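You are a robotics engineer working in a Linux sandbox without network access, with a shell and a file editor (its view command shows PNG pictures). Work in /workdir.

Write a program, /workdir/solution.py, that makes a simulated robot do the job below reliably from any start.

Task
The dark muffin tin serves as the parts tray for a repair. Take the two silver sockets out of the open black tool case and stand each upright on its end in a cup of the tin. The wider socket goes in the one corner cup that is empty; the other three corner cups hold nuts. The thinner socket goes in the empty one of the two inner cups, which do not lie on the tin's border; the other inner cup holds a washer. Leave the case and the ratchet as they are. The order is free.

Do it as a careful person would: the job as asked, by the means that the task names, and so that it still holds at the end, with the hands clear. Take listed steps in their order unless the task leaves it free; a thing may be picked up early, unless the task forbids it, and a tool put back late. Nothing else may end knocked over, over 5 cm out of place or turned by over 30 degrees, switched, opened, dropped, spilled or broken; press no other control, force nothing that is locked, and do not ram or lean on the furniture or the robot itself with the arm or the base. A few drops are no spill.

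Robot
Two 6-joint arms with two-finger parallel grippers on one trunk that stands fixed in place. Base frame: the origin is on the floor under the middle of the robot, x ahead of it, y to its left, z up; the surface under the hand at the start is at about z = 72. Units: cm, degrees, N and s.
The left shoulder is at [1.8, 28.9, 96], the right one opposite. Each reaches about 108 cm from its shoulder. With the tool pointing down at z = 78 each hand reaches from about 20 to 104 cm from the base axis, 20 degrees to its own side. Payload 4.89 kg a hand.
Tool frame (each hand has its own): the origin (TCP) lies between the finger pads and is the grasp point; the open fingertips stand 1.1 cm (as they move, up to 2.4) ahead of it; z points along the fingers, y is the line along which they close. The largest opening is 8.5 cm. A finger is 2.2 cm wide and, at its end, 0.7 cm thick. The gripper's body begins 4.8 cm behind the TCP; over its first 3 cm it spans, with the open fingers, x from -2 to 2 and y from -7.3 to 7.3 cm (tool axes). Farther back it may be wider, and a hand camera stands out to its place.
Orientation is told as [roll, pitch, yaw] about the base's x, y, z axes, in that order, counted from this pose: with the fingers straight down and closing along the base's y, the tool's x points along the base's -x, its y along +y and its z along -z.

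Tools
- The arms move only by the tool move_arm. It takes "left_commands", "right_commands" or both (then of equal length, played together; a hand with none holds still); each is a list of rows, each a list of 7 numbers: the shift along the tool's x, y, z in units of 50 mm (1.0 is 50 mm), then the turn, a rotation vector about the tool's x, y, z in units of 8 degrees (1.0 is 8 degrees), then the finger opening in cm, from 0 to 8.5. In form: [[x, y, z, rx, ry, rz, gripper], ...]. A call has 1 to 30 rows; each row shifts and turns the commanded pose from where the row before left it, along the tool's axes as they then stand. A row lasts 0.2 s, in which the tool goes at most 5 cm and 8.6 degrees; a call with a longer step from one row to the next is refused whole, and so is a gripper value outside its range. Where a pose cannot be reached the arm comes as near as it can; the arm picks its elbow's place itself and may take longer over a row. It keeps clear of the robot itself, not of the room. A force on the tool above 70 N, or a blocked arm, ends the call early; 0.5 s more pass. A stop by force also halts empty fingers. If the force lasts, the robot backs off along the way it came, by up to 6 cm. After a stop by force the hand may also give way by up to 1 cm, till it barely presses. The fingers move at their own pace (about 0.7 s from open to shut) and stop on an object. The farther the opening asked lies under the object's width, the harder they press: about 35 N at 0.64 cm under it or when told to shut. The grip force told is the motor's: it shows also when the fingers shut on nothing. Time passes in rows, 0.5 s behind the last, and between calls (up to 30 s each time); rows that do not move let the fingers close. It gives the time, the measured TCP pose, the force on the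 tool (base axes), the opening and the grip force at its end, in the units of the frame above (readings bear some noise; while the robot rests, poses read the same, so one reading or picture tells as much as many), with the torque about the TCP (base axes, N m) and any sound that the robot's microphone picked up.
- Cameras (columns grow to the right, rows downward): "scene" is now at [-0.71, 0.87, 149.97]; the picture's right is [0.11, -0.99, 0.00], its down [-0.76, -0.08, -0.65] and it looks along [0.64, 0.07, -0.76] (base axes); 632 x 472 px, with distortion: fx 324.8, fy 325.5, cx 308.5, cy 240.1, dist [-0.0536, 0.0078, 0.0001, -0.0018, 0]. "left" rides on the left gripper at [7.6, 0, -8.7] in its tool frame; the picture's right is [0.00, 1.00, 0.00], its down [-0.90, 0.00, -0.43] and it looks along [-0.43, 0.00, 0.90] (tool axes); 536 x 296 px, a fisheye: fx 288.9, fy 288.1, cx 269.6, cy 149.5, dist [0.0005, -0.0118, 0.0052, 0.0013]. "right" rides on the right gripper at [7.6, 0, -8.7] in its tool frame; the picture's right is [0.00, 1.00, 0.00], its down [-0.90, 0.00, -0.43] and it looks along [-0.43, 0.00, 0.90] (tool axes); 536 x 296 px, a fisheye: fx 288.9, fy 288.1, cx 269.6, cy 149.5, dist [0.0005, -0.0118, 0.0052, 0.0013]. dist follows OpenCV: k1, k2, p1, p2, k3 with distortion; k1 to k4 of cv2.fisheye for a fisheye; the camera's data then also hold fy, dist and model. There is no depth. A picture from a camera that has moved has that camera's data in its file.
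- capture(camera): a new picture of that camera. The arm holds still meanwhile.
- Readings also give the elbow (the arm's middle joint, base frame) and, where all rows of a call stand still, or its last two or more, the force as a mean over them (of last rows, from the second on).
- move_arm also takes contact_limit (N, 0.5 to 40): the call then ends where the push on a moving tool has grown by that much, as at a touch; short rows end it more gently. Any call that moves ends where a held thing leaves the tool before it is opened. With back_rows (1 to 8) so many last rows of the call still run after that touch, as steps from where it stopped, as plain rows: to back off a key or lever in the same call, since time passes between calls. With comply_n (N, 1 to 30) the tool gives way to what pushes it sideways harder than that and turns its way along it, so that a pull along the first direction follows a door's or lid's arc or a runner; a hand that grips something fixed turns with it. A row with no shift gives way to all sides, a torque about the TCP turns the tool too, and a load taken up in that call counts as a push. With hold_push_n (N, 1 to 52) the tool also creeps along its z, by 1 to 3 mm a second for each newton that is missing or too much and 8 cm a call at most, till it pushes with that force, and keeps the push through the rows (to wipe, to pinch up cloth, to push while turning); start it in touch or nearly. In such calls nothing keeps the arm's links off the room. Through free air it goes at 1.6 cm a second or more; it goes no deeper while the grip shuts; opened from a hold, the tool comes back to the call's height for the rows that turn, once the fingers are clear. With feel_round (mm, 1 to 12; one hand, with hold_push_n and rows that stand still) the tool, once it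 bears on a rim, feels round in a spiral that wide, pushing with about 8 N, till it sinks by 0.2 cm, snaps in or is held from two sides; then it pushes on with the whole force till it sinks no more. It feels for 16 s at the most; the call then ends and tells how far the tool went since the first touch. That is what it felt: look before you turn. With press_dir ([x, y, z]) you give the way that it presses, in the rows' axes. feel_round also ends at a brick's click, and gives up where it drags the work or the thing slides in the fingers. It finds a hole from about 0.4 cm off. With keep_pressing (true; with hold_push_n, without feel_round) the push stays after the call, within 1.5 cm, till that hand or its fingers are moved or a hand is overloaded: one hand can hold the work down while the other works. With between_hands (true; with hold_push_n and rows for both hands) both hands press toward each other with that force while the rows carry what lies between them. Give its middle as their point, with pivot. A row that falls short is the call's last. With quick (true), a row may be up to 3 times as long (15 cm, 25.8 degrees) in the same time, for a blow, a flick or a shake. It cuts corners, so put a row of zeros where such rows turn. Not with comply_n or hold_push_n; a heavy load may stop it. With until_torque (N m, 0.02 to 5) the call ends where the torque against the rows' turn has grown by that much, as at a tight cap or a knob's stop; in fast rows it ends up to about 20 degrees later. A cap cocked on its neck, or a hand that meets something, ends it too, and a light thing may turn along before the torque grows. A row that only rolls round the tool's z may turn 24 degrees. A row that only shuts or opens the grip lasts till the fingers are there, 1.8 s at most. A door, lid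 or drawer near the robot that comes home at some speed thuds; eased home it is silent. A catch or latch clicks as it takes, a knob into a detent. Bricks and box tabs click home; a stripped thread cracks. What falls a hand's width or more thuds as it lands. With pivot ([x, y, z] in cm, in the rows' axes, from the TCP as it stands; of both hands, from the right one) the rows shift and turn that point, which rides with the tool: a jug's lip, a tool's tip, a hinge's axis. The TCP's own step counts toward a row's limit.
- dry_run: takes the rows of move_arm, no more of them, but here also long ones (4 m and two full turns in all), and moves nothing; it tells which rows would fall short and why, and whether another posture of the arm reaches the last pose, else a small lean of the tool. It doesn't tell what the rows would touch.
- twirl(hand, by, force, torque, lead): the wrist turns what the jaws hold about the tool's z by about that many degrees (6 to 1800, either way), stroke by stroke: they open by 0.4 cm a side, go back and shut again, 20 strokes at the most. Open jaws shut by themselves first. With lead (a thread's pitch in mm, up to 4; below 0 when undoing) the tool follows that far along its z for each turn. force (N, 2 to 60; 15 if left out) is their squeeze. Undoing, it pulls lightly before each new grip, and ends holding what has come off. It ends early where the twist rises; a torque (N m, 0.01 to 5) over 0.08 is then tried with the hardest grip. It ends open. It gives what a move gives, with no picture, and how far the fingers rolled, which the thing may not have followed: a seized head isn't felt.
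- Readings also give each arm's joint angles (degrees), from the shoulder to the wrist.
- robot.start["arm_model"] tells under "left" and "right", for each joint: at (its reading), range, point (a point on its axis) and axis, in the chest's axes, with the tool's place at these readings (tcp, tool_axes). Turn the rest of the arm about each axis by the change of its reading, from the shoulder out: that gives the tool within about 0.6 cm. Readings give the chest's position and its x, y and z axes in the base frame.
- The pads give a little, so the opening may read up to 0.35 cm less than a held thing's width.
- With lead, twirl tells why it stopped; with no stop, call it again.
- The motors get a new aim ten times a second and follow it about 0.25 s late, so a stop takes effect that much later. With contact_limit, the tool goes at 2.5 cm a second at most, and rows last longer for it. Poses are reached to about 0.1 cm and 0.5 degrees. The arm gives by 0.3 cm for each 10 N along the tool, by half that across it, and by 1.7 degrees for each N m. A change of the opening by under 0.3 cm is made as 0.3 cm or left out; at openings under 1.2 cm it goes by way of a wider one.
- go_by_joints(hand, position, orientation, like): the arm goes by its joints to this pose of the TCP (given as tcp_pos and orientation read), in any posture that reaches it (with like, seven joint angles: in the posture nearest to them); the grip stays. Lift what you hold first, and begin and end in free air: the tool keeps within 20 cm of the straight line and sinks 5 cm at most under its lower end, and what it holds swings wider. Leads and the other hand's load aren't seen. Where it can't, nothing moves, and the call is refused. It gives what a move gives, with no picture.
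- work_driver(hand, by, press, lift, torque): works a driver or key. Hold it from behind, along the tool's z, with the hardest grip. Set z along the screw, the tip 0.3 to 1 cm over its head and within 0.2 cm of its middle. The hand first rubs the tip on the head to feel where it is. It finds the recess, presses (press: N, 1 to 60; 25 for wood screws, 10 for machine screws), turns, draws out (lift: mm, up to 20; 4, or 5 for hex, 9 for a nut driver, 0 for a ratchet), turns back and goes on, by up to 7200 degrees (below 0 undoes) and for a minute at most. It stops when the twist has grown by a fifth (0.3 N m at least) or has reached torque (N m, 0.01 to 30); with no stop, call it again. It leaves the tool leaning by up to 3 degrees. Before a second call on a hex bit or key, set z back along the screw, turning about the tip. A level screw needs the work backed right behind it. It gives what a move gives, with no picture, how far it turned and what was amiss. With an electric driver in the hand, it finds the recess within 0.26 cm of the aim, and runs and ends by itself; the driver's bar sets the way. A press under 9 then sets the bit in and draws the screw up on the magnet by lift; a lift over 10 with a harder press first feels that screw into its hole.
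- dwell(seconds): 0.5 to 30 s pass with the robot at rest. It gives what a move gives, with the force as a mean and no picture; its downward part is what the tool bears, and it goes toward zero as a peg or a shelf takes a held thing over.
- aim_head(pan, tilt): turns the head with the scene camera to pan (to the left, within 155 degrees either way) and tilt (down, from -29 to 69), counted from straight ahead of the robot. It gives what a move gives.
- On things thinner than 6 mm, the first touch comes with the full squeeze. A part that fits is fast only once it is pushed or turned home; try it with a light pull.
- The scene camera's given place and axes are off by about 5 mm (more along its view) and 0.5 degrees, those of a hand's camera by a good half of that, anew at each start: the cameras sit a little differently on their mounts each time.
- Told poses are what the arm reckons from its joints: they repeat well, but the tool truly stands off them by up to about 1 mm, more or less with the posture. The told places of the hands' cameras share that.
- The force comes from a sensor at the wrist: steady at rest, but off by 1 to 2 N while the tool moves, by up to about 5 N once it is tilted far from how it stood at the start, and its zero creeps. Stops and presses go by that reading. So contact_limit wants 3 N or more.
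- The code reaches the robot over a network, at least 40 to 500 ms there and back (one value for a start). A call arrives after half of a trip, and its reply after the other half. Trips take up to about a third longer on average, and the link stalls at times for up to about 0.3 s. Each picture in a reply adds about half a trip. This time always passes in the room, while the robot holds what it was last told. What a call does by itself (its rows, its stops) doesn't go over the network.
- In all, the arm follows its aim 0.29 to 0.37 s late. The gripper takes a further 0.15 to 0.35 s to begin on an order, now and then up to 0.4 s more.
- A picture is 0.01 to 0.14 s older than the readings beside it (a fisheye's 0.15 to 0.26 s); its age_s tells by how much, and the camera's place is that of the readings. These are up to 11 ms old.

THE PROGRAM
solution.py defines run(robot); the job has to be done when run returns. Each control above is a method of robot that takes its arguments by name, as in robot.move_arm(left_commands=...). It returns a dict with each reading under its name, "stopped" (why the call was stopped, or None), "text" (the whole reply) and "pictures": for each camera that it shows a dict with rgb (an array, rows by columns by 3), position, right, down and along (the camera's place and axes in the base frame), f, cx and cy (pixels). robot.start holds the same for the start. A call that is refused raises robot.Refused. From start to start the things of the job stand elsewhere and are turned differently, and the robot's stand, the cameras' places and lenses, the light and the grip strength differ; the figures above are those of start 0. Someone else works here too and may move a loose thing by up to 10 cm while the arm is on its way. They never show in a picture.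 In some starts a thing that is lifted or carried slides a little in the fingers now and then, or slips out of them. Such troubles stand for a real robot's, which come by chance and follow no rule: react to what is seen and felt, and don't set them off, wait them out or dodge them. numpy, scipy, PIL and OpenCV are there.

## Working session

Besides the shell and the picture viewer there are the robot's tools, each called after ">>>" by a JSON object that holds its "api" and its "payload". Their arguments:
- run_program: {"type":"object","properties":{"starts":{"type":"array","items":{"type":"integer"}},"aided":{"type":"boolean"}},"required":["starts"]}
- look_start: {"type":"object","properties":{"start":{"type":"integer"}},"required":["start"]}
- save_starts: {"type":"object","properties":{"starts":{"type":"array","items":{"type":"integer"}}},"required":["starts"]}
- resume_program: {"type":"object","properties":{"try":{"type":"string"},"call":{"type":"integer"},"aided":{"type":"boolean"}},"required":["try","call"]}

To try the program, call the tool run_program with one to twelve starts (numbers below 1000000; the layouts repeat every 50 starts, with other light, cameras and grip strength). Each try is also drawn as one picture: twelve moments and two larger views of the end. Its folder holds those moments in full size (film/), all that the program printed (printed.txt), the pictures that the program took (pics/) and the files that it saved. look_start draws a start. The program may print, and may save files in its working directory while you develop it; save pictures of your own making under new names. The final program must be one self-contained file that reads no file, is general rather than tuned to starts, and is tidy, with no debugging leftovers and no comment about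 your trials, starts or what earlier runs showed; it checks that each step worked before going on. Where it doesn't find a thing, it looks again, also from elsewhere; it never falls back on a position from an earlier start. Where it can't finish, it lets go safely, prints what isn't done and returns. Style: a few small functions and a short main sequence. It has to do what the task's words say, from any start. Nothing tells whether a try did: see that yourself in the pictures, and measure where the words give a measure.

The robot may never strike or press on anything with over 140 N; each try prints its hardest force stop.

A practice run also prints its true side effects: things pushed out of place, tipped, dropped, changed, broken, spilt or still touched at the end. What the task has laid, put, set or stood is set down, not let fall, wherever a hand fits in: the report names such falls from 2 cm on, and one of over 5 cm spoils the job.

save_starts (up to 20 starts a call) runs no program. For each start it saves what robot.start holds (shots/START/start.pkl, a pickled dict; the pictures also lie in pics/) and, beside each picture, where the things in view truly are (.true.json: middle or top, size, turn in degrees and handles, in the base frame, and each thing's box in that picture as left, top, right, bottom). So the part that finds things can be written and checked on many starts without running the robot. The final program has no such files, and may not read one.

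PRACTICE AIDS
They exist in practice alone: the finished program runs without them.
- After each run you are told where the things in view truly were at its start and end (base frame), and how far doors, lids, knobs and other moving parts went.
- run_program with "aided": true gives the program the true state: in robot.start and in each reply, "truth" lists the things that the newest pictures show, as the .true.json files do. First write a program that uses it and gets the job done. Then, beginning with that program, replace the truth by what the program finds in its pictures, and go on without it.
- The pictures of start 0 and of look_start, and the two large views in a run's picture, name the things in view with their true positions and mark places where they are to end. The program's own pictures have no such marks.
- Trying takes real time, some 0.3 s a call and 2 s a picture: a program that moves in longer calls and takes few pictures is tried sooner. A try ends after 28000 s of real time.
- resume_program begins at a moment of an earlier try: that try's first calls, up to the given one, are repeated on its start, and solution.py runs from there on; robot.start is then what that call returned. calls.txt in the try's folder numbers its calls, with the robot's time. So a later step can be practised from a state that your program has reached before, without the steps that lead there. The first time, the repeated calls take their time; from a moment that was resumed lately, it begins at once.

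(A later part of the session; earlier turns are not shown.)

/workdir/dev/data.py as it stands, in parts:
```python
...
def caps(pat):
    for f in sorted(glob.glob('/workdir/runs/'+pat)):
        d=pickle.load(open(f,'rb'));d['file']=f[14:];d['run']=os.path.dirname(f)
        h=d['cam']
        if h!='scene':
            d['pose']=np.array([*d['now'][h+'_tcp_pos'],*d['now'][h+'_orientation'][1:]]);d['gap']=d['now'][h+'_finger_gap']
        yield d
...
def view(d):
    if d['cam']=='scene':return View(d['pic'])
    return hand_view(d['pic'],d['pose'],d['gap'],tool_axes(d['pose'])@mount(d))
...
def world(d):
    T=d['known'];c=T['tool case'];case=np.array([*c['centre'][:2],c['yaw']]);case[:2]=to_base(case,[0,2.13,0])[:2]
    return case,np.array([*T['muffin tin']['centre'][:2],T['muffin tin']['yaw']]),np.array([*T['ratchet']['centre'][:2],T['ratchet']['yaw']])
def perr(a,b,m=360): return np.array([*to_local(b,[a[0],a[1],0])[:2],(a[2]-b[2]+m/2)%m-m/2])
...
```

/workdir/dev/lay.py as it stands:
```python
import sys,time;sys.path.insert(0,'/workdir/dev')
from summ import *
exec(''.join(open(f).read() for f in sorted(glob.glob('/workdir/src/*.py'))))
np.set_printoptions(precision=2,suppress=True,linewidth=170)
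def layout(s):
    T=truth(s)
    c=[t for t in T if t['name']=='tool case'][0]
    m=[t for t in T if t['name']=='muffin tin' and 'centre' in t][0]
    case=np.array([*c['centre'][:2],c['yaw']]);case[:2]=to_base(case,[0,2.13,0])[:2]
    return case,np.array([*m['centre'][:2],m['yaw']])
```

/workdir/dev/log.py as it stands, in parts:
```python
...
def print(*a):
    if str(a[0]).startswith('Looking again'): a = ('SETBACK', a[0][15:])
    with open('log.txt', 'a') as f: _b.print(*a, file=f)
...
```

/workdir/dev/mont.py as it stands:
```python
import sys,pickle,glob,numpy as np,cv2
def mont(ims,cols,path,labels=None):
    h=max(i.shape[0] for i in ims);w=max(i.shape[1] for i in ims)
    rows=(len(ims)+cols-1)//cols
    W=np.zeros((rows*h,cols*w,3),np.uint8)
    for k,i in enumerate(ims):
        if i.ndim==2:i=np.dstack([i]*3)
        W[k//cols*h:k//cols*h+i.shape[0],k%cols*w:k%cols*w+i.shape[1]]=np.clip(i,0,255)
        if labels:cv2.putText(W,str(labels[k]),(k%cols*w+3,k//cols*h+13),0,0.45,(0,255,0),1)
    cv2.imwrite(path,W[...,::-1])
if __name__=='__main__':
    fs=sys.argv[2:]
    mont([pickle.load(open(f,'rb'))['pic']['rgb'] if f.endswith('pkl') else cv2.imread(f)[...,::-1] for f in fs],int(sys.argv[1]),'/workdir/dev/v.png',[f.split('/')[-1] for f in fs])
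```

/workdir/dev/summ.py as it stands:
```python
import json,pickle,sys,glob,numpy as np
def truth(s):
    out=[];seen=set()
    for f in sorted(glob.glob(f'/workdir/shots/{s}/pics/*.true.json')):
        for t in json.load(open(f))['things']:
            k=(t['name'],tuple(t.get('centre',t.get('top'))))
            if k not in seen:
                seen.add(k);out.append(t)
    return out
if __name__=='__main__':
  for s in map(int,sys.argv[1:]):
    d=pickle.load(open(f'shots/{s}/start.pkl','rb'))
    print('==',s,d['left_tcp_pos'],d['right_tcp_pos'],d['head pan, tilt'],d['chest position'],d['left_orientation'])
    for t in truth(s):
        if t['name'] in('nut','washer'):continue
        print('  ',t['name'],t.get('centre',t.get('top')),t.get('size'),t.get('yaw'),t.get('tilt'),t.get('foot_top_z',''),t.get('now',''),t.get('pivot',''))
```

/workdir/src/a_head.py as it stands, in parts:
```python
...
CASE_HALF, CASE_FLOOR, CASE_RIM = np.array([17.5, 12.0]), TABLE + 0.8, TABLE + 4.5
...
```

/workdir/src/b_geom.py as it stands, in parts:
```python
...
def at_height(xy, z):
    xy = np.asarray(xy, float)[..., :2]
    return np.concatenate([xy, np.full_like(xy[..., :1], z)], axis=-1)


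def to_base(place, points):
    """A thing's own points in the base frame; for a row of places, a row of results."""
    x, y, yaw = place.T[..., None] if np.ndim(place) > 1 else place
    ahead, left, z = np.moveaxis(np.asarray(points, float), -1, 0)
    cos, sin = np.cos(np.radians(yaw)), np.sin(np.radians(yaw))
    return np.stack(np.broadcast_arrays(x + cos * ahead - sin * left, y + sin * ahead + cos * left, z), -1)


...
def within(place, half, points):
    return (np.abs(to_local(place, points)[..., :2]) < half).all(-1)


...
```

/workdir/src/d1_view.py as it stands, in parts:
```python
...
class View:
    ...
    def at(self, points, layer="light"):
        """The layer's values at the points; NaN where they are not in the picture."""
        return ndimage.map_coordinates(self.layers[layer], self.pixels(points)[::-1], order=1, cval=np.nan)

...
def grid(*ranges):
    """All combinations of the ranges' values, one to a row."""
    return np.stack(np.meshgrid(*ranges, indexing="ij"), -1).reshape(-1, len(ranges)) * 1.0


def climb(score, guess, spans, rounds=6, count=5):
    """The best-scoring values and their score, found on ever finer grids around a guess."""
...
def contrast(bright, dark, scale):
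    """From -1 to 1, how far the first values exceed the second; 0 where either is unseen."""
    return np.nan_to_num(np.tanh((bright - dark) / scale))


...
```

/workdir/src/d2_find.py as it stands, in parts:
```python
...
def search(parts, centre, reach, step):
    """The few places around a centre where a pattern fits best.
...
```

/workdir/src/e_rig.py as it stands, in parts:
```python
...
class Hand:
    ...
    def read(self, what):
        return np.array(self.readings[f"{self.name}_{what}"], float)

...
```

```bash
cd /workdir && cat src/e_rig.py src/f_job.py; cat dev/build.sh
```

```text
# ---------------------------------------------------------------- moving

class Hand:
    """One arm with its gripper and camera."""

    def __init__(self, robot, name):
        self.robot, self.name = robot, name
        self.readings = robot.start
        self.opening = min(self.read("finger_gap"), WIDE_OPEN)
        self.mount_error = mount_error(robot.start["pictures"][name], self.pose)
        self.parking = PARKING * [1, SIDES[name], 1, 1, SIDES[name]]

    def read(self, what):
        return np.array(self.readings[f"{self.name}_{what}"], float)

    @property
    def pose(self):
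        return unwound(self.name, np.append(self.read("tcp_pos"), self.read("orientation")[1:]))

    def send(self, rows, **options):
        """Play the rows; gives why they were stopped, or None."""
        commands = [[*map(float, row), float(self.opening)] for row in rows]
        self.readings = self.robot.move_arm(**{f"{self.name}_commands": commands}, **options)
        return self.readings["stopped"]

    def rows_through(self, poses):
        lean = Rotation.from_euler("xyz", self.read("orientation"), degrees=True)
        position, axes = self.pose[:3], lean.apply(np.diag([-1.0, 1.0, -1.0]))
        for pose, next_axes in zip(poses, tool_axes(poses)):
            turn = Rotation.from_matrix(axes @ next_axes.T).as_rotvec(degrees=True)
            yield [*axes @ (pose[:3] - position) / 5, *turn / 8]
            position, axes = pose[:3], next_axes

    def follow(self, corners, step=3.5, **options):
        """Go in straight lines through the poses; gives why it did not get there, or None."""
        corners = np.vstack([self.pose, unwound(self.name, np.array(corners))])
        poses = np.vstack([steps_between(a, b, step) for a, b in zip(corners, corners[1:])])
        for part in np.split(poses, range(28, len(poses), 28)):
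            stopped = self.send([*self.rows_through(part), STILL, STILL], **options)
            if stopped or norm((self.pose - part[-1])[:3]) > 1.5:
                return stopped or "out of reach"
        return None

    def travel(self, goal, obstacles):
        way = plan_route(self.name, self.pose, goal, obstacles, max(self.opening, 3.5))
        hindrance = "no free way" if way is None else self.follow(way)
        if hindrance:
            raise Setback(f"the {self.name} hand did not arrive ({hindrance})")

    def grip(self, opening):
        self.opening = opening
        self.send([STILL])

    def release(self):
        self.grip(max(self.opening + SQUEEZE, self.read("finger_gap")) + TIGHT_SLACK)

    def holds(self):
        return self.read("finger_gap") > self.opening + 0.25

    def rise(self, base):
        """Go straight up to hover over a pose, also if the socket slips out on the way."""
        if self.follow([raised(base, HOVER)], 1):
            self.follow([raised(base, HOVER)], 1)

    def take(self, pick, width):
        """Come down around a socket, narrowing the fingers where they touch, and lift it; False if it feels wrong."""
        while self.follow([pick], 0.5, contact_limit=6) and self.pose[2] > pick[2] + 0.3:
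            if self.opening < width + TIGHT_SLACK + 0.1:
                self.rise(pick)
                raise Setback("the fingers do not get down around the socket")
            self.follow([raised(self.pose, 0.2)])
            self.grip(self.opening - 0.35)
        self.grip(width - SQUEEZE)
        fits = abs(self.read("finger_gap") - width) < 0.4
        if not fits:
            self.release()
        self.rise(pick)
        return fits

    def set_down(self, put):
        """Lower what is held until it touches, open the fingers and come up."""
        if not self.follow([raised(put, 0.9)], 0.5, contact_limit=4):
            self.follow([raised(put, -0.5)], 0.15, contact_limit=3)
        self.release()
        self.rise(put)

    def drag(self, start, way):
        """Come down on a socket and draw it along under a light press."""
        if self.follow([raised(start, -0.5)], 0.3, contact_limit=4):
            self.follow([self.pose + way], 0.3, hold_push_n=5)
        self.rise(self.pose)

    def look(self):
        picture = self.robot.capture(camera=self.name)["pictures"][self.name]
        return hand_view(picture, self.pose, self.read("finger_gap"), self.mount_error)


# ---------------------------------------------------------------- looking around

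class Scout:
    """Carries the hands' cameras about and keeps the bench up to date."""

    def __init__(self, robot):
        self.robot, self.bench, self.rng = robot, Bench(), np.random.default_rng(0)
        self.hands = {name: Hand(robot, name) for name in SIDES}
        robot.aim_head(pan=0, tilt=45)
        for hand in self.hands.values():
            hand.follow([raised(hand.pose, PARKING[2] - hand.pose[2])])

    def clock(self):
        return max(hand.readings["t"] for hand in self.hands.values())

    def park(self, but=None):
        for hand in self.hands.values():
            if hand.name != but and norm((hand.pose - hand.parking)[:3]) > 2:
                hand.travel(hand.parking, self.bench.obstacles())
                hand.opening = WIDE_OPEN

    def go(self, hand, pose):
        self.park(but=hand.name)
        hand.travel(pose, self.bench.obstacles())

    def look(self, points, poses, names=SIDES):
        """A view of the points, taken by the best of the named hands from the best of the poses."""
        obstacles = self.bench.obstacles()
        cost, pose, name = min(((*plan_look(name, points, poses, obstacles, self.hands[name].opening), name)
                                for name in names), key=first)
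        if cost > 2 * BLOCKED:
            raise Setback("there is no place to look from")
        self.go(self.hands[name], pose)
        return self.hands[name].look()

    def look_down(self, points, height):
        """A view of the points from any side, with the TCP at about this height over the table."""
        spread = self.rng.uniform([-0.7, -0.7, 0.88, -15, -100], [0.4, 0.7, 1.12, 35, 100], (800, 5))
        return self.look(points, spread * [height, height, height, 1, 1] + [*np.mean(points, 0)[:2], TABLE, 0, 0])

    def examine(self, name, centre):
        """The socket, if a close look from any side finds it at or around a centre; else None."""
        self.bench.sockets.pop(name, None)
        return self.bench.recognise(self.look_down([centre + [0, 0, 1]], LOW), name, centre)

    def look_past(self, hand, pose, name, centre):
        """The socket as seen from near the pose in which the hand takes or leaves it, or from elsewhere; else None."""
        poses = pose + self.rng.uniform([-10, -10, 7, -10, -10], [10, 10, 14, 10, 10], (500, 5))
        poses[:, 3] -= pose[3] * self.rng.uniform(0, not 0 <= pose[3] <= 30, 500)
        view = self.look([centre + [0, 0, 1]], poses, [hand.name])
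        return self.bench.recognise(view, name, centre) or self.examine(name, centre)

    def look_along(self, socket):
        """The lying socket with its yaw toward its open end, from a slanting view of one of its ends."""
        turn, slant, far, pitch, yaw = self.rng.uniform([-20, 32, 18, -15, -180], [20, 42, 27, 35, 180], (1500, 5)).T
        turn[::2] += 180
        ways = Rotation.from_euler("yz", np.column_stack([slant, socket.yaw + turn]), degrees=True).apply([0, 0, 1])
        clear = room(self.bench.obstacles(socket.name), socket.centre + np.linspace(2 * ways, 6 * ways, 9)).min(0)
        poses = poses_at(socket.centre + far[:, None] * ways, CAMERA, pitch, yaw)
        view = self.look([socket.centre], poses[clear >= min(np.median(clear), 1.5)])
        quality, seen = fit_lying(view, socket.name, socket.centre - [0, 0, RADIUS[socket.name]])
        near = facing(seen if quality > 0.6 else socket, view.position - socket.centre)
        return facing(socket, (view.position - socket.centre) * (1 if shows_bore(view, near) else -1))

    def glance(self):
        """Find the tin and the case roughly, with the head and with the hands high over the table."""
        views = [View(self.robot.capture(camera="scene")["pictures"]["scene"])]
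        views += [self.look_down(WORK_CENTRE + [-5, 18 * side, 0] + circle(15, 4), HIGH) for side in SIDES.values()]
        self.bench.tin, _ = find_tin(views, WORK_CENTRE, WORK_REACH)
        self.bench.case, _ = find_case(views, WORK_CENTRE, WORK_REACH, self.bench.tin)

    def survey(self):
        """Find the tin, the case and the ratchet exactly, and the empty cups."""
        bench = self.bench
        self.park()
        if bench.ratchet is None:
            self.glance()
        over_case = [self.look_down(to_base(bench.case, grid(half, (-8, 8), CASE_RIM)), HIGH)
                     for half in ((-15, 1), (-1, 15))]
        over_tin = self.look_down(bench.cups(CORNER_CUPS + INNER_CUPS), HIGH)
        tin, tin_fit = find_tin([over_tin], bench.tin, 40)
        case, case_fit = find_case([*over_case, over_tin], bench.case, 50, tin)
        ratchet, ratchet_fit = find_ratchet(over_case, case)
        if tin_fit < 0.5 or case_fit < 0.17 or ratchet_fit < 1.15:
            bench.ratchet = None
            raise Setback("the tin, the case and the ratchet are not all to be made out")
        bench.tin, bench.case, bench.ratchet = tin, case, ratchet
        bench.goals = bench.goals or {"wide": self.empty_cup(over_tin, CORNER_CUPS),
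                                      "thin": self.empty_cup(over_tin, INNER_CUPS)}

    def empty_cup(self, view, cups):
        places = dict(zip(cups, self.bench.cups(cups)))
        bare = [cup for cup in cups if not holds_metal(view, places[cup])]
        if len(bare) != 1:
            bare = [cup for cup in cups if not holds_metal(self.look_down([places[cup]], LOW), places[cup])]
        if len(bare) != 1:
            raise Setback("it is not clear which cup is empty")
        return bare[0]

    def find_sockets(self, names):
        """Look for each socket where it was last seen, and then from one lookout after the other."""
        for socket in list(self.bench.sockets.values()):
            self.examine(socket.name, socket.centre)
        for centre, height in self.bench.lookouts():
            missing = [name for name in names if name not in self.bench.sockets]
            if not missing:
                return
            with suppress(Setback):
                view = self.look_down(centre + circle(0.3 * height, 4), height)
                for name in missing:
                    guesses = self.bench.candidates(view, name, centre, 22, 0.28)
                    any(self.examine(name, guess.centre) for guess in guesses[:2])
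        self.bench.mistaken.clear()


# ---------------------------------------------------------------- the job

def approach(scout, hand, socket, transfer):
    """Look once more and come to hover over the socket; gives the pose in which to take it."""
    bench, seen = scout.bench, scout.look_past(hand, transfer.pick, socket.name, socket.centre)
    if seen is None:
        raise Setback(f"the {socket.name} socket is out of sight")
    turn = wrapped(2 * (seen.yaw - socket.yaw)) / 2
    if seen.posture != socket.posture or norm(seen.centre - socket.centre) > 0.8 or abs(turn) > 10:
        raise Setback(f"the {socket.name} socket is not as it was seen before")
    pick = poses_at(bench.aim_for(seen).centre, transfer.spot, transfer.pick[3], transfer.pick[4] + turn)
    opening = transfer.width + SLACK if bench.cup_around(seen) is None else CUP_OPENING
    hand.opening = opening if transfer.width else 0
    scout.go(hand, raised(pick, HOVER))
    return pick


def aim(hand, put, tin):
    """The put pose, corrected by where the hand sees the tin from just above it."""
    if within(tin, TIN_HALF, put[:3]):
        seen, _ = fit_tin([hand.look()], tin)
        shift = to_base(seen, to_local(tin, put[:3])) - put[:3]
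        if norm(shift) > 1:
            raise Setback("the tin has moved")
        put = put + [*shift, 0, 0]
        hand.follow([raised(put, HOVER)])
    return put


def carry(bench, hand, name, pick, put):
    """Set the held socket down in its new place or, failing that, where it came from."""
    if not hand.holds():
        raise Setback(f"the {name} socket has slipped")
    try:
        hand.travel(raised(put, HOVER), bench.obstacles(name))
        hand.set_down(aim(hand, put, bench.tin))
    finally:
        if hand.holds():
            with suppress(Setback):
                hand.travel(raised(pick, HOVER), bench.obstacles(name))
            hand.set_down(raised(hand.pose, pick[2] - hand.pose[2]))


def move_on(scout, socket):
    """Take the socket one transfer on, and see how it has come to rest."""
    if socket.posture == LYING:
        socket = scout.look_along(socket)
    transfer = scout.bench.plan(socket)
    hand = scout.hands[transfer.hand]
    scout.bench.tried.append(transfer.pick)
    pick = approach(scout, hand, socket, transfer)
    if not transfer.width:
        hand.drag(pick, transfer.put - transfer.pick)
    elif hand.take(pick, transfer.width):
        carry(scout.bench, hand, socket.name, pick, transfer.put)
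    else:
        scout.bench.refute(socket)
        raise Setback(f"the {socket.name} socket is not in the fingers")
    scout.look_past(hand, transfer.put, socket.name, transfer.put[:3] + transfer.spot @ tool_axes(transfer.put))


def bring_home(scout, name):
    for _ in range(6):
        if name in scout.bench.sockets and not scout.bench.is_home(name):
            move_on(scout, scout.bench.sockets[name])
    if not scout.bench.is_home(name):
        raise Setback(f"the {name} socket is not seen to stand in its cup")


def run(robot):
    scout, names = Scout(robot), list(RADIUS)
    for _ in range(ROUNDS):
        try:
            scout.survey()
            scout.find_sockets(names)
            if all(map(scout.bench.is_home, names)) or scout.clock() > TIME_ALLOWED:
                break
            for name in names:
                bring_home(scout, name)
        except (Setback, robot.Refused) as setback:
            print(f"Looking again: {setback}.")
            names.reverse()
    with suppress(Setback, robot.Refused):
        scout.park()
    for name in RADIUS:
        print(f"The {name} socket stands in its cup." if scout.bench.is_home(name) else
              f"Not done: the {name} socket does not stand in its cup.")
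cd /workdir
case $1 in
 clean) cat src/*.py > solution.py;;
 log) cat src/*.py dev/log.py > solution.py;;
 *) (cat src/*.py dev/log.py; sed "s/MODE_LIST/'$1'.split(',')/" dev/stress.py) > solution.py;;
esac
python -c "import solution"
```

```bash
cd /workdir && cat dev/log.py dev/data.py dev/brief.py dev/pics.py; ls runs | tail -30; ls keep keep/*| head -30; grep -E "^(TIN|CASE|RATCHET|SETBACK)" runs/024_start163/log.txt | head -60
```

```text
import pickle as _pickle, time as _time
np.set_printoptions(precision=2, suppress=True, linewidth=170)
import builtins as _b
def print(*a):
    if str(a[0]).startswith('Looking again'): a = ('SETBACK', a[0][15:])
    with open('log.txt', 'a') as f: _b.print(*a, file=f)
import sys as _sys
class Logged:
    def __init__(s, robot):
        s.r = robot; s.start = robot.start; s.Refused = robot.Refused; s.n = 0; s.now = dict(robot.start); s.truth = {}; s.tag = ''
        s.note(robot.start)
        for h in SIDES:
            np.save(f'mount_{h}.npy', Hand(robot, h).mount_error)
    def note(s, rep):
        for t in rep.get('truth') or []:
            if 'centre' not in t or t['name'] not in ('socket', 'tool case', 'muffin tin', 'ratchet', 'washer'): continue
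            k = t['name']
            if k == 'socket': k = 'wide' if min(t['size']) > 2.1 else 'thin'
            old = s.truth.get(k)
            if old and (np.abs(np.subtract(old['centre'], t['centre'])).max() > 0.15 or abs(old.get('tilt', 0) - t.get('tilt', 0)) > 2):
                print('      TRUTH', k, t['centre'], t.get('yaw'), 'tilt', t.get('tilt'))
            s.truth[k] = t
    def move_arm(s, **kw):
        rep = s.r.move_arm(**kw); s.now.update(rep)
        h = 'left' if 'left_commands' in kw else 'right'
        extra = [l for l in rep['text'].split('\n') if not l.startswith(('t:', 'left_', 'right_', 'chest', 'head pan', 'left joints allow', 'right joints allow'))]
        print('   ', rep['t'], s.stack()[-3:], h[0], len(kw[h + '_commands']), rep[h + '_tcp_pos'], rep[h + '_orientation'], 'F', rep[h + '_force'], 'gap', rep[h + '_finger_gap'], rep[h + '_grip_force'], [e[:150] for e in extra] or '')
        s.note(rep)
        return rep
    def stack(s):
        f = _sys._getframe(2); names = []
        while f and f.f_code.co_name != 'run':
            if f.f_code.co_name not in ('send', 'look', '<listcomp>', '<genexpr>', 'bring_home', 'follow'): names.append(f.f_code.co_name)
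            f = f.f_back
        return names[::-1]
    def capture(s, camera):
        rep = s.r.capture(camera=camera); s.note(rep); s.tag = '-'.join(s.stack()).replace('_', '')
        d = dict(pic=rep['pictures'][camera], truth=rep.get('truth'), known=dict(s.truth), now={k: v for k, v in s.now.items() if k not in ('pictures', 'truth', 'arm_model', 'text')}, cam=camera, tag=s.tag)
        _pickle.dump(d, open(f'cap_{s.n:03d}_{camera}_{s.tag}.pkl', 'wb')); print('    cap', s.n, camera, s.tag); s.n += 1
        return rep
    def __getattr__(s, k):
        return getattr(s.r, k)
def _traced(f, label):
    def g(*a, **k):
        t = _time.process_time(); r = f(*a, **k); print(label, r, '%.1fs' % (_time.process_time() - t)); return r
    return g
find_tin = _traced(find_tin, 'TIN'); find_case = _traced(find_case, 'CASE'); find_ratchet = _traced(find_ratchet, 'RATCHET')
Bench.candidates = _traced(Bench.candidates, 'CAND'); shows_bore = _traced(shows_bore, 'BORE')
_pt = Bench.plan
def _plan(self, socket):
    t = _time.process_time(); r = _pt(self, socket); print('PLAN', socket, 'loc', to_local(self.case, socket.centre)[:2], r, '%.1fs' % (_time.process_time() - t)); return r
Bench.plan = _plan
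_aim = aim
def aim(hand, put, tin):
    r = _aim(hand, put, tin); print('AIM', (r - put)[:2]); return r
_run = run
def run(robot):
    _run(Logged(robot))
exec(open('/workdir/dev/lay.py').read())
import os
def caps(pat):
    for f in sorted(glob.glob('/workdir/runs/'+pat)):
        d=pickle.load(open(f,'rb'));d['file']=f[14:];d['run']=os.path.dirname(f)
        h=d['cam']
        if h!='scene':
            d['pose']=np.array([*d['now'][h+'_tcp_pos'],*d['now'][h+'_orientation'][1:]]);d['gap']=d['now'][h+'_finger_gap']
        yield d
def sockets(d):
    return {('wide' if min(t['size'])>2.1 else 'thin'):t for t in d['truth'] or [] if t['name']=='socket'}
def mount(d):
    if d['cam']=='scene':return np.zeros(3)
    f=d['run']+f'/mount_{d["cam"]}.npy'
    if not os.path.exists(f):
        e=next(caps(d['run'][14:]+f'/cap_*_{d["cam"]}_survey.pkl'))
        np.save(f,mount_error(e['pic'],e['pose']))
    return np.load(f)@tool_axes(d['pose'])
def view(d):
    if d['cam']=='scene':return View(d['pic'])
    return hand_view(d['pic'],d['pose'],d['gap'],tool_axes(d['pose'])@mount(d))
from mont import mont
def world(d):
    T=d['known'];c=T['tool case'];case=np.array([*c['centre'][:2],c['yaw']]);case[:2]=to_base(case,[0,2.13,0])[:2]
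    return case,np.array([*T['muffin tin']['centre'][:2],T['muffin tin']['yaw']]),np.array([*T['ratchet']['centre'][:2],T['ratchet']['yaw']])
def perr(a,b,m=360): return np.array([*to_local(b,[a[0],a[1],0])[:2],(a[2]-b[2]+m/2)%m-m/2])
def surveys(pat):
    for r in sorted(glob.glob('/workdir/runs/'+pat)):
        D=list(caps(r[14:]+'/cap*survey*'))
        for i,d in enumerate(D):
            if d['cam']=='scene' and len(D)>i+4 and 'lookdown' in D[i+4]['tag']:yield D[i:i+5]
import sys,re
args=sys.argv[1:];keys=('PLAN','BORE','DROP','SETBACK','The ','Not done');full=False
if args[0]=='-v':args=args[1:];keys+=('TIN','CAND')
if args[0]=='-q':args=args[1:];keys=('DROP','SETBACK','The ','Not done')
for r in args:
    print('==',r);last=None
    for l in open(r+'/log.txt'):
        l=l.strip()
        if l.startswith('TRUTH'):
            last=l;continue
        if l.startswith(keys) or 'leant' in l or 'left the tool' in l or ('stopped' in l and ('as much as' not in l or 'set_down' not in l)):
            if last and not l.startswith(('PLAN','AIM','QUAL','The ')):print('     ',last)
            last=None
            l=re.sub(r'np.float64|array|Socket|Transfer|name=|centre=|hand=|spot=\S*\(\[.*?\]\),|[()\']|the force on the tool changed by as much as was ','',l);l=re.sub(r'(\.\d\d)\d+',r'\1',l);l=re.sub(r' +',' ',l)
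            l=re.sub(r'posture=|, the commanded.*|; the comm.*|socket |\[move_on, |\[pick_up, |stopped in row|hand: the held thing|width=','',l).replace(' ,',',').replace('. ]',']').replace('[ ','[').replace('.,',',').replace(', ',' ');l=re.sub(r'(\.\d)\d',r'\1',l)
            if 'left the tool' in l and 'SETBACK' in l:continue
            if 'left the tool' in l:l='SLIP '+l[:60]
            if l.startswith('BORE'):print(l[5],end=' ');continue
            print(l[:170])
import sys,glob,cv2,numpy as np
sys.path.insert(0,'dev');from mont import mont
r=sys.argv[1];t0,t1=map(float,sys.argv[2:4]);zmax=float(sys.argv[4]) if len(sys.argv)>4 else 100
import json
T=[float(l.split()[1]) for l in open(r+'/calls.txt') if 'capture' in l]
F=[f for f in sorted(glob.glob(r+'/p/*.png')) if '/000_' not in f];ims=[];lab=[]
for t,f in zip(T,F):
    if t0<=t<=t1 and json.load(open(f[:-3]+'json'))['position'][2]<zmax:
        im=cv2.imread(f)[:,:,::-1];ims.append(cv2.resize((255*(im/255)**.7).astype(np.uint8),(402,222)));lab.append('%s %.0f'%(f.split('/')[-1][:5],t))
print(len(T),len(F),len(ims));mont(ims[:16],4,'dev/v.png',lab[:16])
021_start119
021_start121
021_start135
022_start150
022_start151
022_start152
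022_start153
022_start154
022_start155
022_start156
022_start157
022_start158
022_start159
022_start160
022_start161
023_start162
023_start163
023_start164
023_start165
023_start166
023_start167
023_start168
023_start169
023_start170
023_start171
023_start172
023_start173
024_start163
024_start165
024_start167
keep:
163
165
167

keep/163:
calls.txt
p

keep/165:
calls.txt
p

keep/167:
calls.txt
p
TIN (array([ 69.66, -23.9 , -90.12]), np.float32(0.7303441)) 0.6s
CASE (array([ 70.94,  19.  , -33.93]), np.float32(0.28461224)) 0.4s
TIN (array([ 69.74, -23.78, -90.25]), np.float32(0.8218715)) 0.1s
CASE (array([ 70.41,  18.5 , -32.93]), np.float32(0.23279397)) 0.4s
RATCHET (array([ 67.89,  15.67, -34.  ]), np.float32(0.5858572)) 0.1s
SETBACK the tin, the case and the ratchet are not all to be made out.
TIN (array([ 69.81, -24.23, -90.12]), np.float32(0.6965163)) 0.6s
CASE (array([ 70.78,  18.31, -32.62]), np.float32(0.22501697)) 0.4s
TIN (array([ 69.63, -24.04, -90.05]), np.float32(0.67153597)) 0.1s
CASE (array([ 70.39,  18.41, -33.26]), np.float32(0.27362108)) 0.4s
RATCHET (array([ 67.99,  15.33, -35.  ]), np.float32(0.8037368)) 0.0s
SETBACK the tin, the case and the ratchet are not all to be made out.
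TIN (array([ 69.71, -23.75, -90.07]), np.float32(0.70769185)) 0.6s
CASE (array([ 70.79,  19.26, -34.81]), np.float32(0.2357829)) 0.4s
TIN (array([ 69.68, -23.77, 269.88]), np.float32(0.7099359)) 0.1s
CASE (array([ 70.59,  18.58, -33.28]), np.float32(0.2881048)) 0.4s
RATCHET (array([ 68.26,  15.51, -35.  ]), np.float32(0.72184664)) 0.0s
SETBACK the tin, the case and the ratchet are not all to be made out.
TIN (array([ 69.78, -23.7 , 270.  ]), np.float32(0.6271589)) 0.6s
CASE (array([ 70.11,  18.45, -33.63]), np.float32(0.27638307)) 0.4s
TIN (array([ 69.76, -24.17, -90.15]), np.float32(0.6689628)) 0.1s
CASE (array([ 70.15,  18.62, -33.18]), np.float32(0.22654088)) 0.3s
RATCHET (array([ 67.94,  15.49, -35.  ]), np.float32(0.6783124)) 0.0s
SETBACK the tin, the case and the ratchet are not all to be made out.
TIN (array([ 69.81, -23.65, -90.05]), np.float32(0.68014956)) 0.6s
CASE (array([ 70.94,  18.38, -32.68]), np.float32(0.21264362)) 0.4s
TIN (array([ 69.73, -24.17, 269.88]), np.float32(0.69352007)) 0.1s
CASE (array([ 70.17,  18.62, -33.12]), np.float32(0.2319979)) 0.4s
RATCHET (array([ 67.83,  15.55, -35.  ]), np.float32(0.8968144)) 0.0s
SETBACK the tin, the case and the ratchet are not all to be made out.
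TIN (array([ 69.68, -23.8 , 269.87]), np.float32(0.69954294)) 0.6s
CASE (array([ 70.45,  18.61, -33.06]), np.float32(0.27122027)) 0.4s
TIN (array([ 69.87, -23.74, -90.2 ]), np.float32(0.8245108)) 0.1s
CASE (array([ 70.07,  18.63, -33.22]), np.float32(0.22717716)) 0.4s
RATCHET (array([ 67.92,  15.62, -35.  ]), np.float32(0.8366387)) 0.0s
SETBACK the tin, the case and the ratchet are not all to be made out.
TIN (array([ 69.87, -24.12, -90.12]), np.float32(0.6976397)) 0.6s
CASE (array([ 70.66,  18.57, -33.34]), np.float32(0.27255985)) 0.4s
TIN (array([ 69.72, -24.22, -90.12]), np.float32(0.75272876)) 0.1s
CASE (array([ 70.22,  18.6 , -33.21]), np.float32(0.21668112)) 0.4s
RATCHET (array([ 67.89,  15.59, -34.5 ]), np.float32(0.80125165)) 0.0s
SETBACK the tin, the case and the ratchet are not all to be made out.
TIN (array([ 69.78, -24.15, -90.12]), np.float32(0.69915915)) 0.6s
CASE (array([ 70.58,  18.29, -32.64]), np.float32(0.27005827)) 0.4s
TIN (array([ 69.82, -23.73, 269.88]), np.float32(0.6867148)) 0.1s
CASE (array([ 70.41,  18.51, -32.73]), np.float32(0.23813564)) 0.4s
RATCHET (array([ 67.86,  15.65, -34.5 ]), np.float32(0.86363804)) 0.0s
SETBACK the tin, the case and the ratchet are not all to be made out.
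TIN (array([ 69.77, -23.72, -90.05]), np.float32(0.6858974)) 0.5s
CASE (array([ 70.88,  18.37, -32.64]), np.float32(0.2852826)) 0.3s
TIN (array([ 69.65, -23.89, -90.12]), np.float32(0.7512715)) 0.1s
CASE (array([ 70.41,  18.67, -33.41]), np.float32(0.33674884)) 0.4s
RATCHET (array([ 68.07,  15.47, -34.5 ]), np.float32(0.8191608)) 0.0s
SETBACK the tin, the case and the ratchet are not all to be made out.
TIN (array([ 69.84, -24.17, -90.25]), np.float32(0.7539728)) 0.6s
CASE (array([ 71.01,  18.47, -32.93]), np.float32(0.22844617)) 0.4s
TIN (array([ 69.71, -24.16, -90.12]), np.float32(0.72586554)) 0.1s
CASE (array([ 70.36,  19.09, -33.61]), np.float32(0.37013167)) 0.3s
RATCHET (array([ 67.77,  15.95, -34.  ]), np.float32(1.7389057)) 0.0s
TIN (array([ 69.79, -23.75, -90.4 ]), np.float32(0.81750566)) 0.1s
```

```bash
cd /workdir && cat dev/lay.py dev/mont.py; ls runs/024_start163 | head -20; cat > dev/t30.py <<'E'
exec(open('/workdir/dev/data.py').read())
D=list(caps('024_start163/cap*survey*'))
print([d['file'][-30:] for d in D[:7]])
print(world(D[0]))
ims=[d['pic']['rgb'] for d in D if d['cam']!='scene']
mont(ims[:5]+ims[45:49],3,'dev/v.png')
E
python dev/t30.py
```

```text
import sys,time;sys.path.insert(0,'/workdir/dev')
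from summ import *
exec(''.join(open(f).read() for f in sorted(glob.glob('/workdir/src/*.py'))))
np.set_printoptions(precision=2,suppress=True,linewidth=170)
def layout(s):
    T=truth(s)
    c=[t for t in T if t['name']=='tool case'][0]
    m=[t for t in T if t['name']=='muffin tin' and 'centre' in t][0]
    case=np.array([*c['centre'][:2],c['yaw']]);case[:2]=to_base(case,[0,2.13,0])[:2]
    return case,np.array([*m['centre'][:2],m['yaw']])
import sys,pickle,glob,numpy as np,cv2
def mont(ims,cols,path,labels=None):
    h=max(i.shape[0] for i in ims);w=max(i.shape[1] for i in ims)
    rows=(len(ims)+cols-1)//cols
    W=np.zeros((rows*h,cols*w,3),np.uint8)
    for k,i in enumerate(ims):
        if i.ndim==2:i=np.dstack([i]*3)
        W[k//cols*h:k//cols*h+i.shape[0],k%cols*w:k%cols*w+i.shape[1]]=np.clip(i,0,255)
        if labels:cv2.putText(W,str(labels[k]),(k%cols*w+3,k//cols*h+13),0,0.45,(0,255,0),1)
    cv2.imwrite(path,W[...,::-1])
if __name__=='__main__':
    fs=sys.argv[2:]
    mont([pickle.load(open(f,'rb'))['pic']['rgb'] if f.endswith('pkl') else cv2.imread(f)[...,::-1] for f in fs],int(sys.argv[1]),'/workdir/dev/v.png',[f.split('/')[-1] for f in fs])
calls.txt
cap_000_scene_survey-glance.pkl
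cap_001_left_survey-glance-lookdown.pkl
cap_002_right_survey-glance-lookdown.pkl
cap_003_left_survey-lookdown.pkl
cap_004_left_survey-lookdown.pkl
cap_005_right_survey-lookdown.pkl
cap_006_scene_survey-glance.pkl
cap_007_left_survey-glance-lookdown.pkl
cap_008_right_survey-glance-lookdown.pkl
cap_009_left_survey-lookdown.pkl
cap_010_left_survey-lookdown.pkl
cap_011_right_survey-lookdown.pkl
cap_012_scene_survey-glance.pkl
cap_013_left_survey-glance-lookdown.pkl
cap_014_right_survey-glance-lookdown.pkl
cap_015_left_survey-lookdown.pkl
cap_016_left_survey-lookdown.pkl
cap_017_right_survey-lookdown.pkl
cap_018_scene_survey-glance.pkl
['ap_000_scene_survey-glance.pkl', 'eft_survey-glance-lookdown.pkl', 'ght_survey-glance-lookdown.pkl', 'p_003_left_survey-lookdown.pkl', 'p_004_left_survey-lookdown.pkl', '_005_right_survey-lookdown.pkl', 'ap_006_scene_survey-glance.pkl']
(array([ 70.49,  18.77, -34.  ]), array([ 70., -24., -90.]), array([ 68.3,  15.5, -34. ]))
```

View /workdir/dev/v.png

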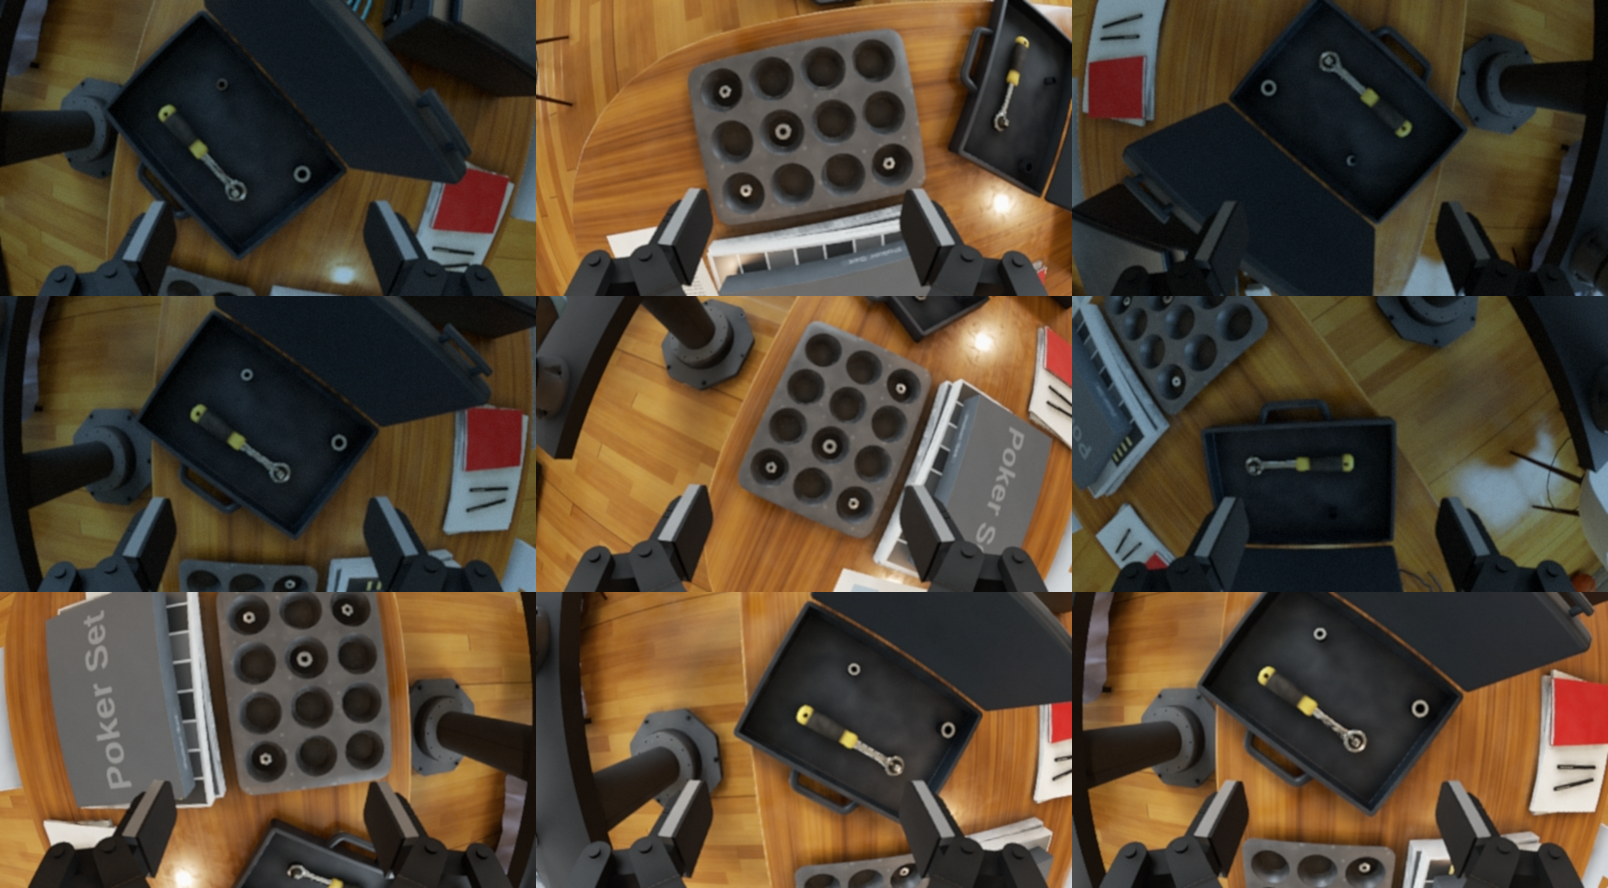

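```bash
cd /workdir && ls runs | wc -l; ls -d runs/* | while read r; do n=$(ls $r | grep -c 'survey-lookdown'); [ $n -gt 0 ] && echo -n "${r#runs/}:$n "; done; echo; cat > dev/t31.py <<'E'
exec(open('/workdir/dev/data.py').read())
def find_ratchet2(views, case, off=0.6, sc=0.3):
    levels=[np.nanmedian(v.at(to_base(case, grid(np.linspace(-14,14,9),np.linspace(-9,9,7),CASE_FLOOR)))) for v in views]
    def black(points):
        dark=np.mean([contrast(l+off,v.at(points),sc) for v,l in zip(views,levels)],0)
        return np.where(within(case, CASE_HALF, points), dark, 1)
    def fit(places):
        return black(to_base(places, dark)).mean(-1) - black(to_base(places, bright)).mean(-1)
    bright = grid((-9.4, -8.6, -1, 0, 1.5, 3, 4.5, 6, 7, 9.3), (-0.4, 0.4), CASE_FLOOR + 2)
    dark = at_height(np.vstack([grid((-10.8, -6, -3, 10.8), 0), grid((-9, -5, 0, 3, 5), (-1.8, 1.8))]), CASE_FLOOR + 2)
    guesses = search([(lambda points: -black(points), bright), (black, dark)], case, 24, 0.4)
    return climb(fit, guesses[0], (0.5, 0.5, 4), 3)
R=[]
for r in sorted(glob.glob('/workdir/runs/*')):
    D=list(caps(r[14:]+'/cap*_survey-lookdown.pkl'))
    for i in range(0,min(len(D)-2,9),3):
        try: case,tin,rat=world(D[i])
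        except Exception: break
        V=[view(d) for d in D[i:i+2]]
        row=[]
        for f in (find_ratchet,lambda v,c:find_ratchet2(v,c,0.5),lambda v,c:find_ratchet2(v,c,0.7)):
            p,q=f(V,case);e=perr(p,rat)
            wrong=max(f(V,np.array([*to_base(case,[dx,dy,0])[:2],case[2]+t]))[1] for dx,dy,t in ((0,24,180),(0,-24,0),(30,0,90)))
            row+=[q,np.hypot(*e[:2]),abs(e[2]),wrong]
        R.append(row)
        if row[4]<1.25 or row[5]>1.2: print(r[14:],i,np.array(row))
R=np.array(R);print(len(R));print(np.percentile(R,[0,5,50,95,100],axis=0))
E
time python dev/t31.py 2>&1 | tail -30
```

```text
111
009_start1:8 009_start24:4 009_start35:8 010_start0:8 010_start10:6 010_start12:12 010_start14:4 010_start22:14 010_start28:24 010_start3:8 010_start5:4 010_start6:4 010_start7:8 010_start8:4 010_start9:14 013_start13:9 013_start16:6 015_start69:6 015_start70:6 015_start71:6 015_start75:9 015_start76:6 015_start79:6 015_start80:9 015_start83:15 015_start84:27 015_start87:48 016_start13:48 016_start69:9 016_start70:27 016_start79:12 017_start105:3 017_start106:3 017_start114:3 017_start116:3 017_start124:3 017_start135:3 019_start100:42 019_start102:18 019_start104:15 019_start111:57 019_start118:12 019_start121:45 020_start100:9 020_start107:9 020_start109:30 020_start112:15 020_start119:9 020_start121:9 021_start100:3 021_start107:3 021_start112:3 021_start116:3 021_start118:3 021_start119:3 021_start121:3 021_start135:3 024_start163:39 024_start165:6 024_start167:15 
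/workdir/dev/t31.py:3: RuntimeWarning: All-NaN slice encountered
  levels=[np.nanmedian(v.at(to_base(case, grid(np.linspace(-14,14,9),np.linspace(-9,9,7),CASE_FLOOR)))) for v in views]
009_start1 0 [0.96 0.46 0.   1.01 0.92 0.23 0.5  0.9  0.91 0.51 0.   0.78]
009_start1 3 [0.99 0.74 0.5  1.31 0.91 0.57 0.5  0.75 0.93 0.71 1.   0.67]
009_start35 0 [0.93 0.7  0.   1.21 0.94 0.43 0.5  1.14 0.93 0.43 0.5  0.98]
009_start35 3 [0.93 0.3  1.5  1.14 0.93 0.43 0.5  0.72 0.92 0.3  0.5  0.6 ]
010_start0 0 [0.91 0.45 1.   1.19 0.89 0.13 0.   1.18 0.81 0.5  0.   1.12]
010_start0 3 [0.92 0.62 0.   1.09 0.85 0.56 1.   0.73 0.79 0.05 1.   0.74]
010_start10 0 [  0.54  21.28  79.     1.07   0.53  21.69  87.     0.57   0.54  20.58 169.5    0.57]
010_start12 0 [0.77 0.45 1.5  0.98 0.88 0.35 0.   0.92 0.79 0.36 0.5  0.94]
010_start12 3 [1.06 0.62 1.5  1.05 1.14 0.43 0.5  0.9  0.99 0.38 0.5  0.89]
010_start12 6 [0.67 0.59 6.5  0.95 0.8  0.5  0.   0.74 0.69 0.11 2.   0.69]
010_start22 0 [0.93 0.33 0.5  1.02 0.93 0.33 0.5  0.54 0.9  0.33 0.5  0.54]
010_start22 3 [  0.82   7.45 177.5    1.18   0.98   0.41   0.5    0.61   0.91   0.25   0.     0.62]
010_start28 0 [0.81 0.41 1.5  1.21 0.89 0.35 0.   0.91 0.82 0.24 0.5  0.83]
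010_start28 3 [0.65 0.83 3.   1.16 0.81 0.45 2.   0.83 0.81 0.62 0.5  0.7 ]
010_start28 6 [ 0.57  9.91 97.    1.08  0.77  0.64  0.5   1.07  0.78  0.64  0.5   0.94]
010_start3 0 [0.8  0.45 1.   1.32 0.91 0.26 1.   1.3  0.88 0.32 1.   1.08]
010_start3 3 [0.93 0.14 1.5  1.28 0.95 0.14 1.5  0.89 0.85 0.14 1.5  0.79]
010_start7 0 [0.83 0.3  0.5  0.97 0.91 0.46 0.   0.79 0.83 0.46 0.5  0.64]
010_start7 3 [1.14 0.65 0.5  1.04 1.14 0.51 0.5  0.91 0.95 0.51 1.   0.79]
010_start9 0 [  0.54  16.91  11.     1.07   0.54  21.38 173.5    0.6    0.54  21.38 173.5    0.61]
010_start9 6 [0.8  1.59 0.5  1.07 0.79 0.58 1.   0.76 0.71 0.54 1.   0.74]
104
[[  0.54   0.07   0.     0.95   0.53   0.04   0.     0.49   0.54   0.05   0.     0.49]
 [  0.68   0.16   0.     1.04   0.81   0.11   0.     0.55   0.79   0.11   0.     0.53]
 [  1.62   0.55   0.5    1.26   1.74   0.35   0.5    0.79   1.59   0.31   0.5    0.68]
 [  1.85   0.99   5.7    1.31   1.85   0.7    1.5    1.15   1.81   0.72   2.     0.97]
 [  1.89  21.28 177.5    1.37   1.87  21.69 173.5    1.3    1.83  21.38 173.5    1.12]]
real	1m5.779s
user	1m1.588s
sys	0m1.622s
```

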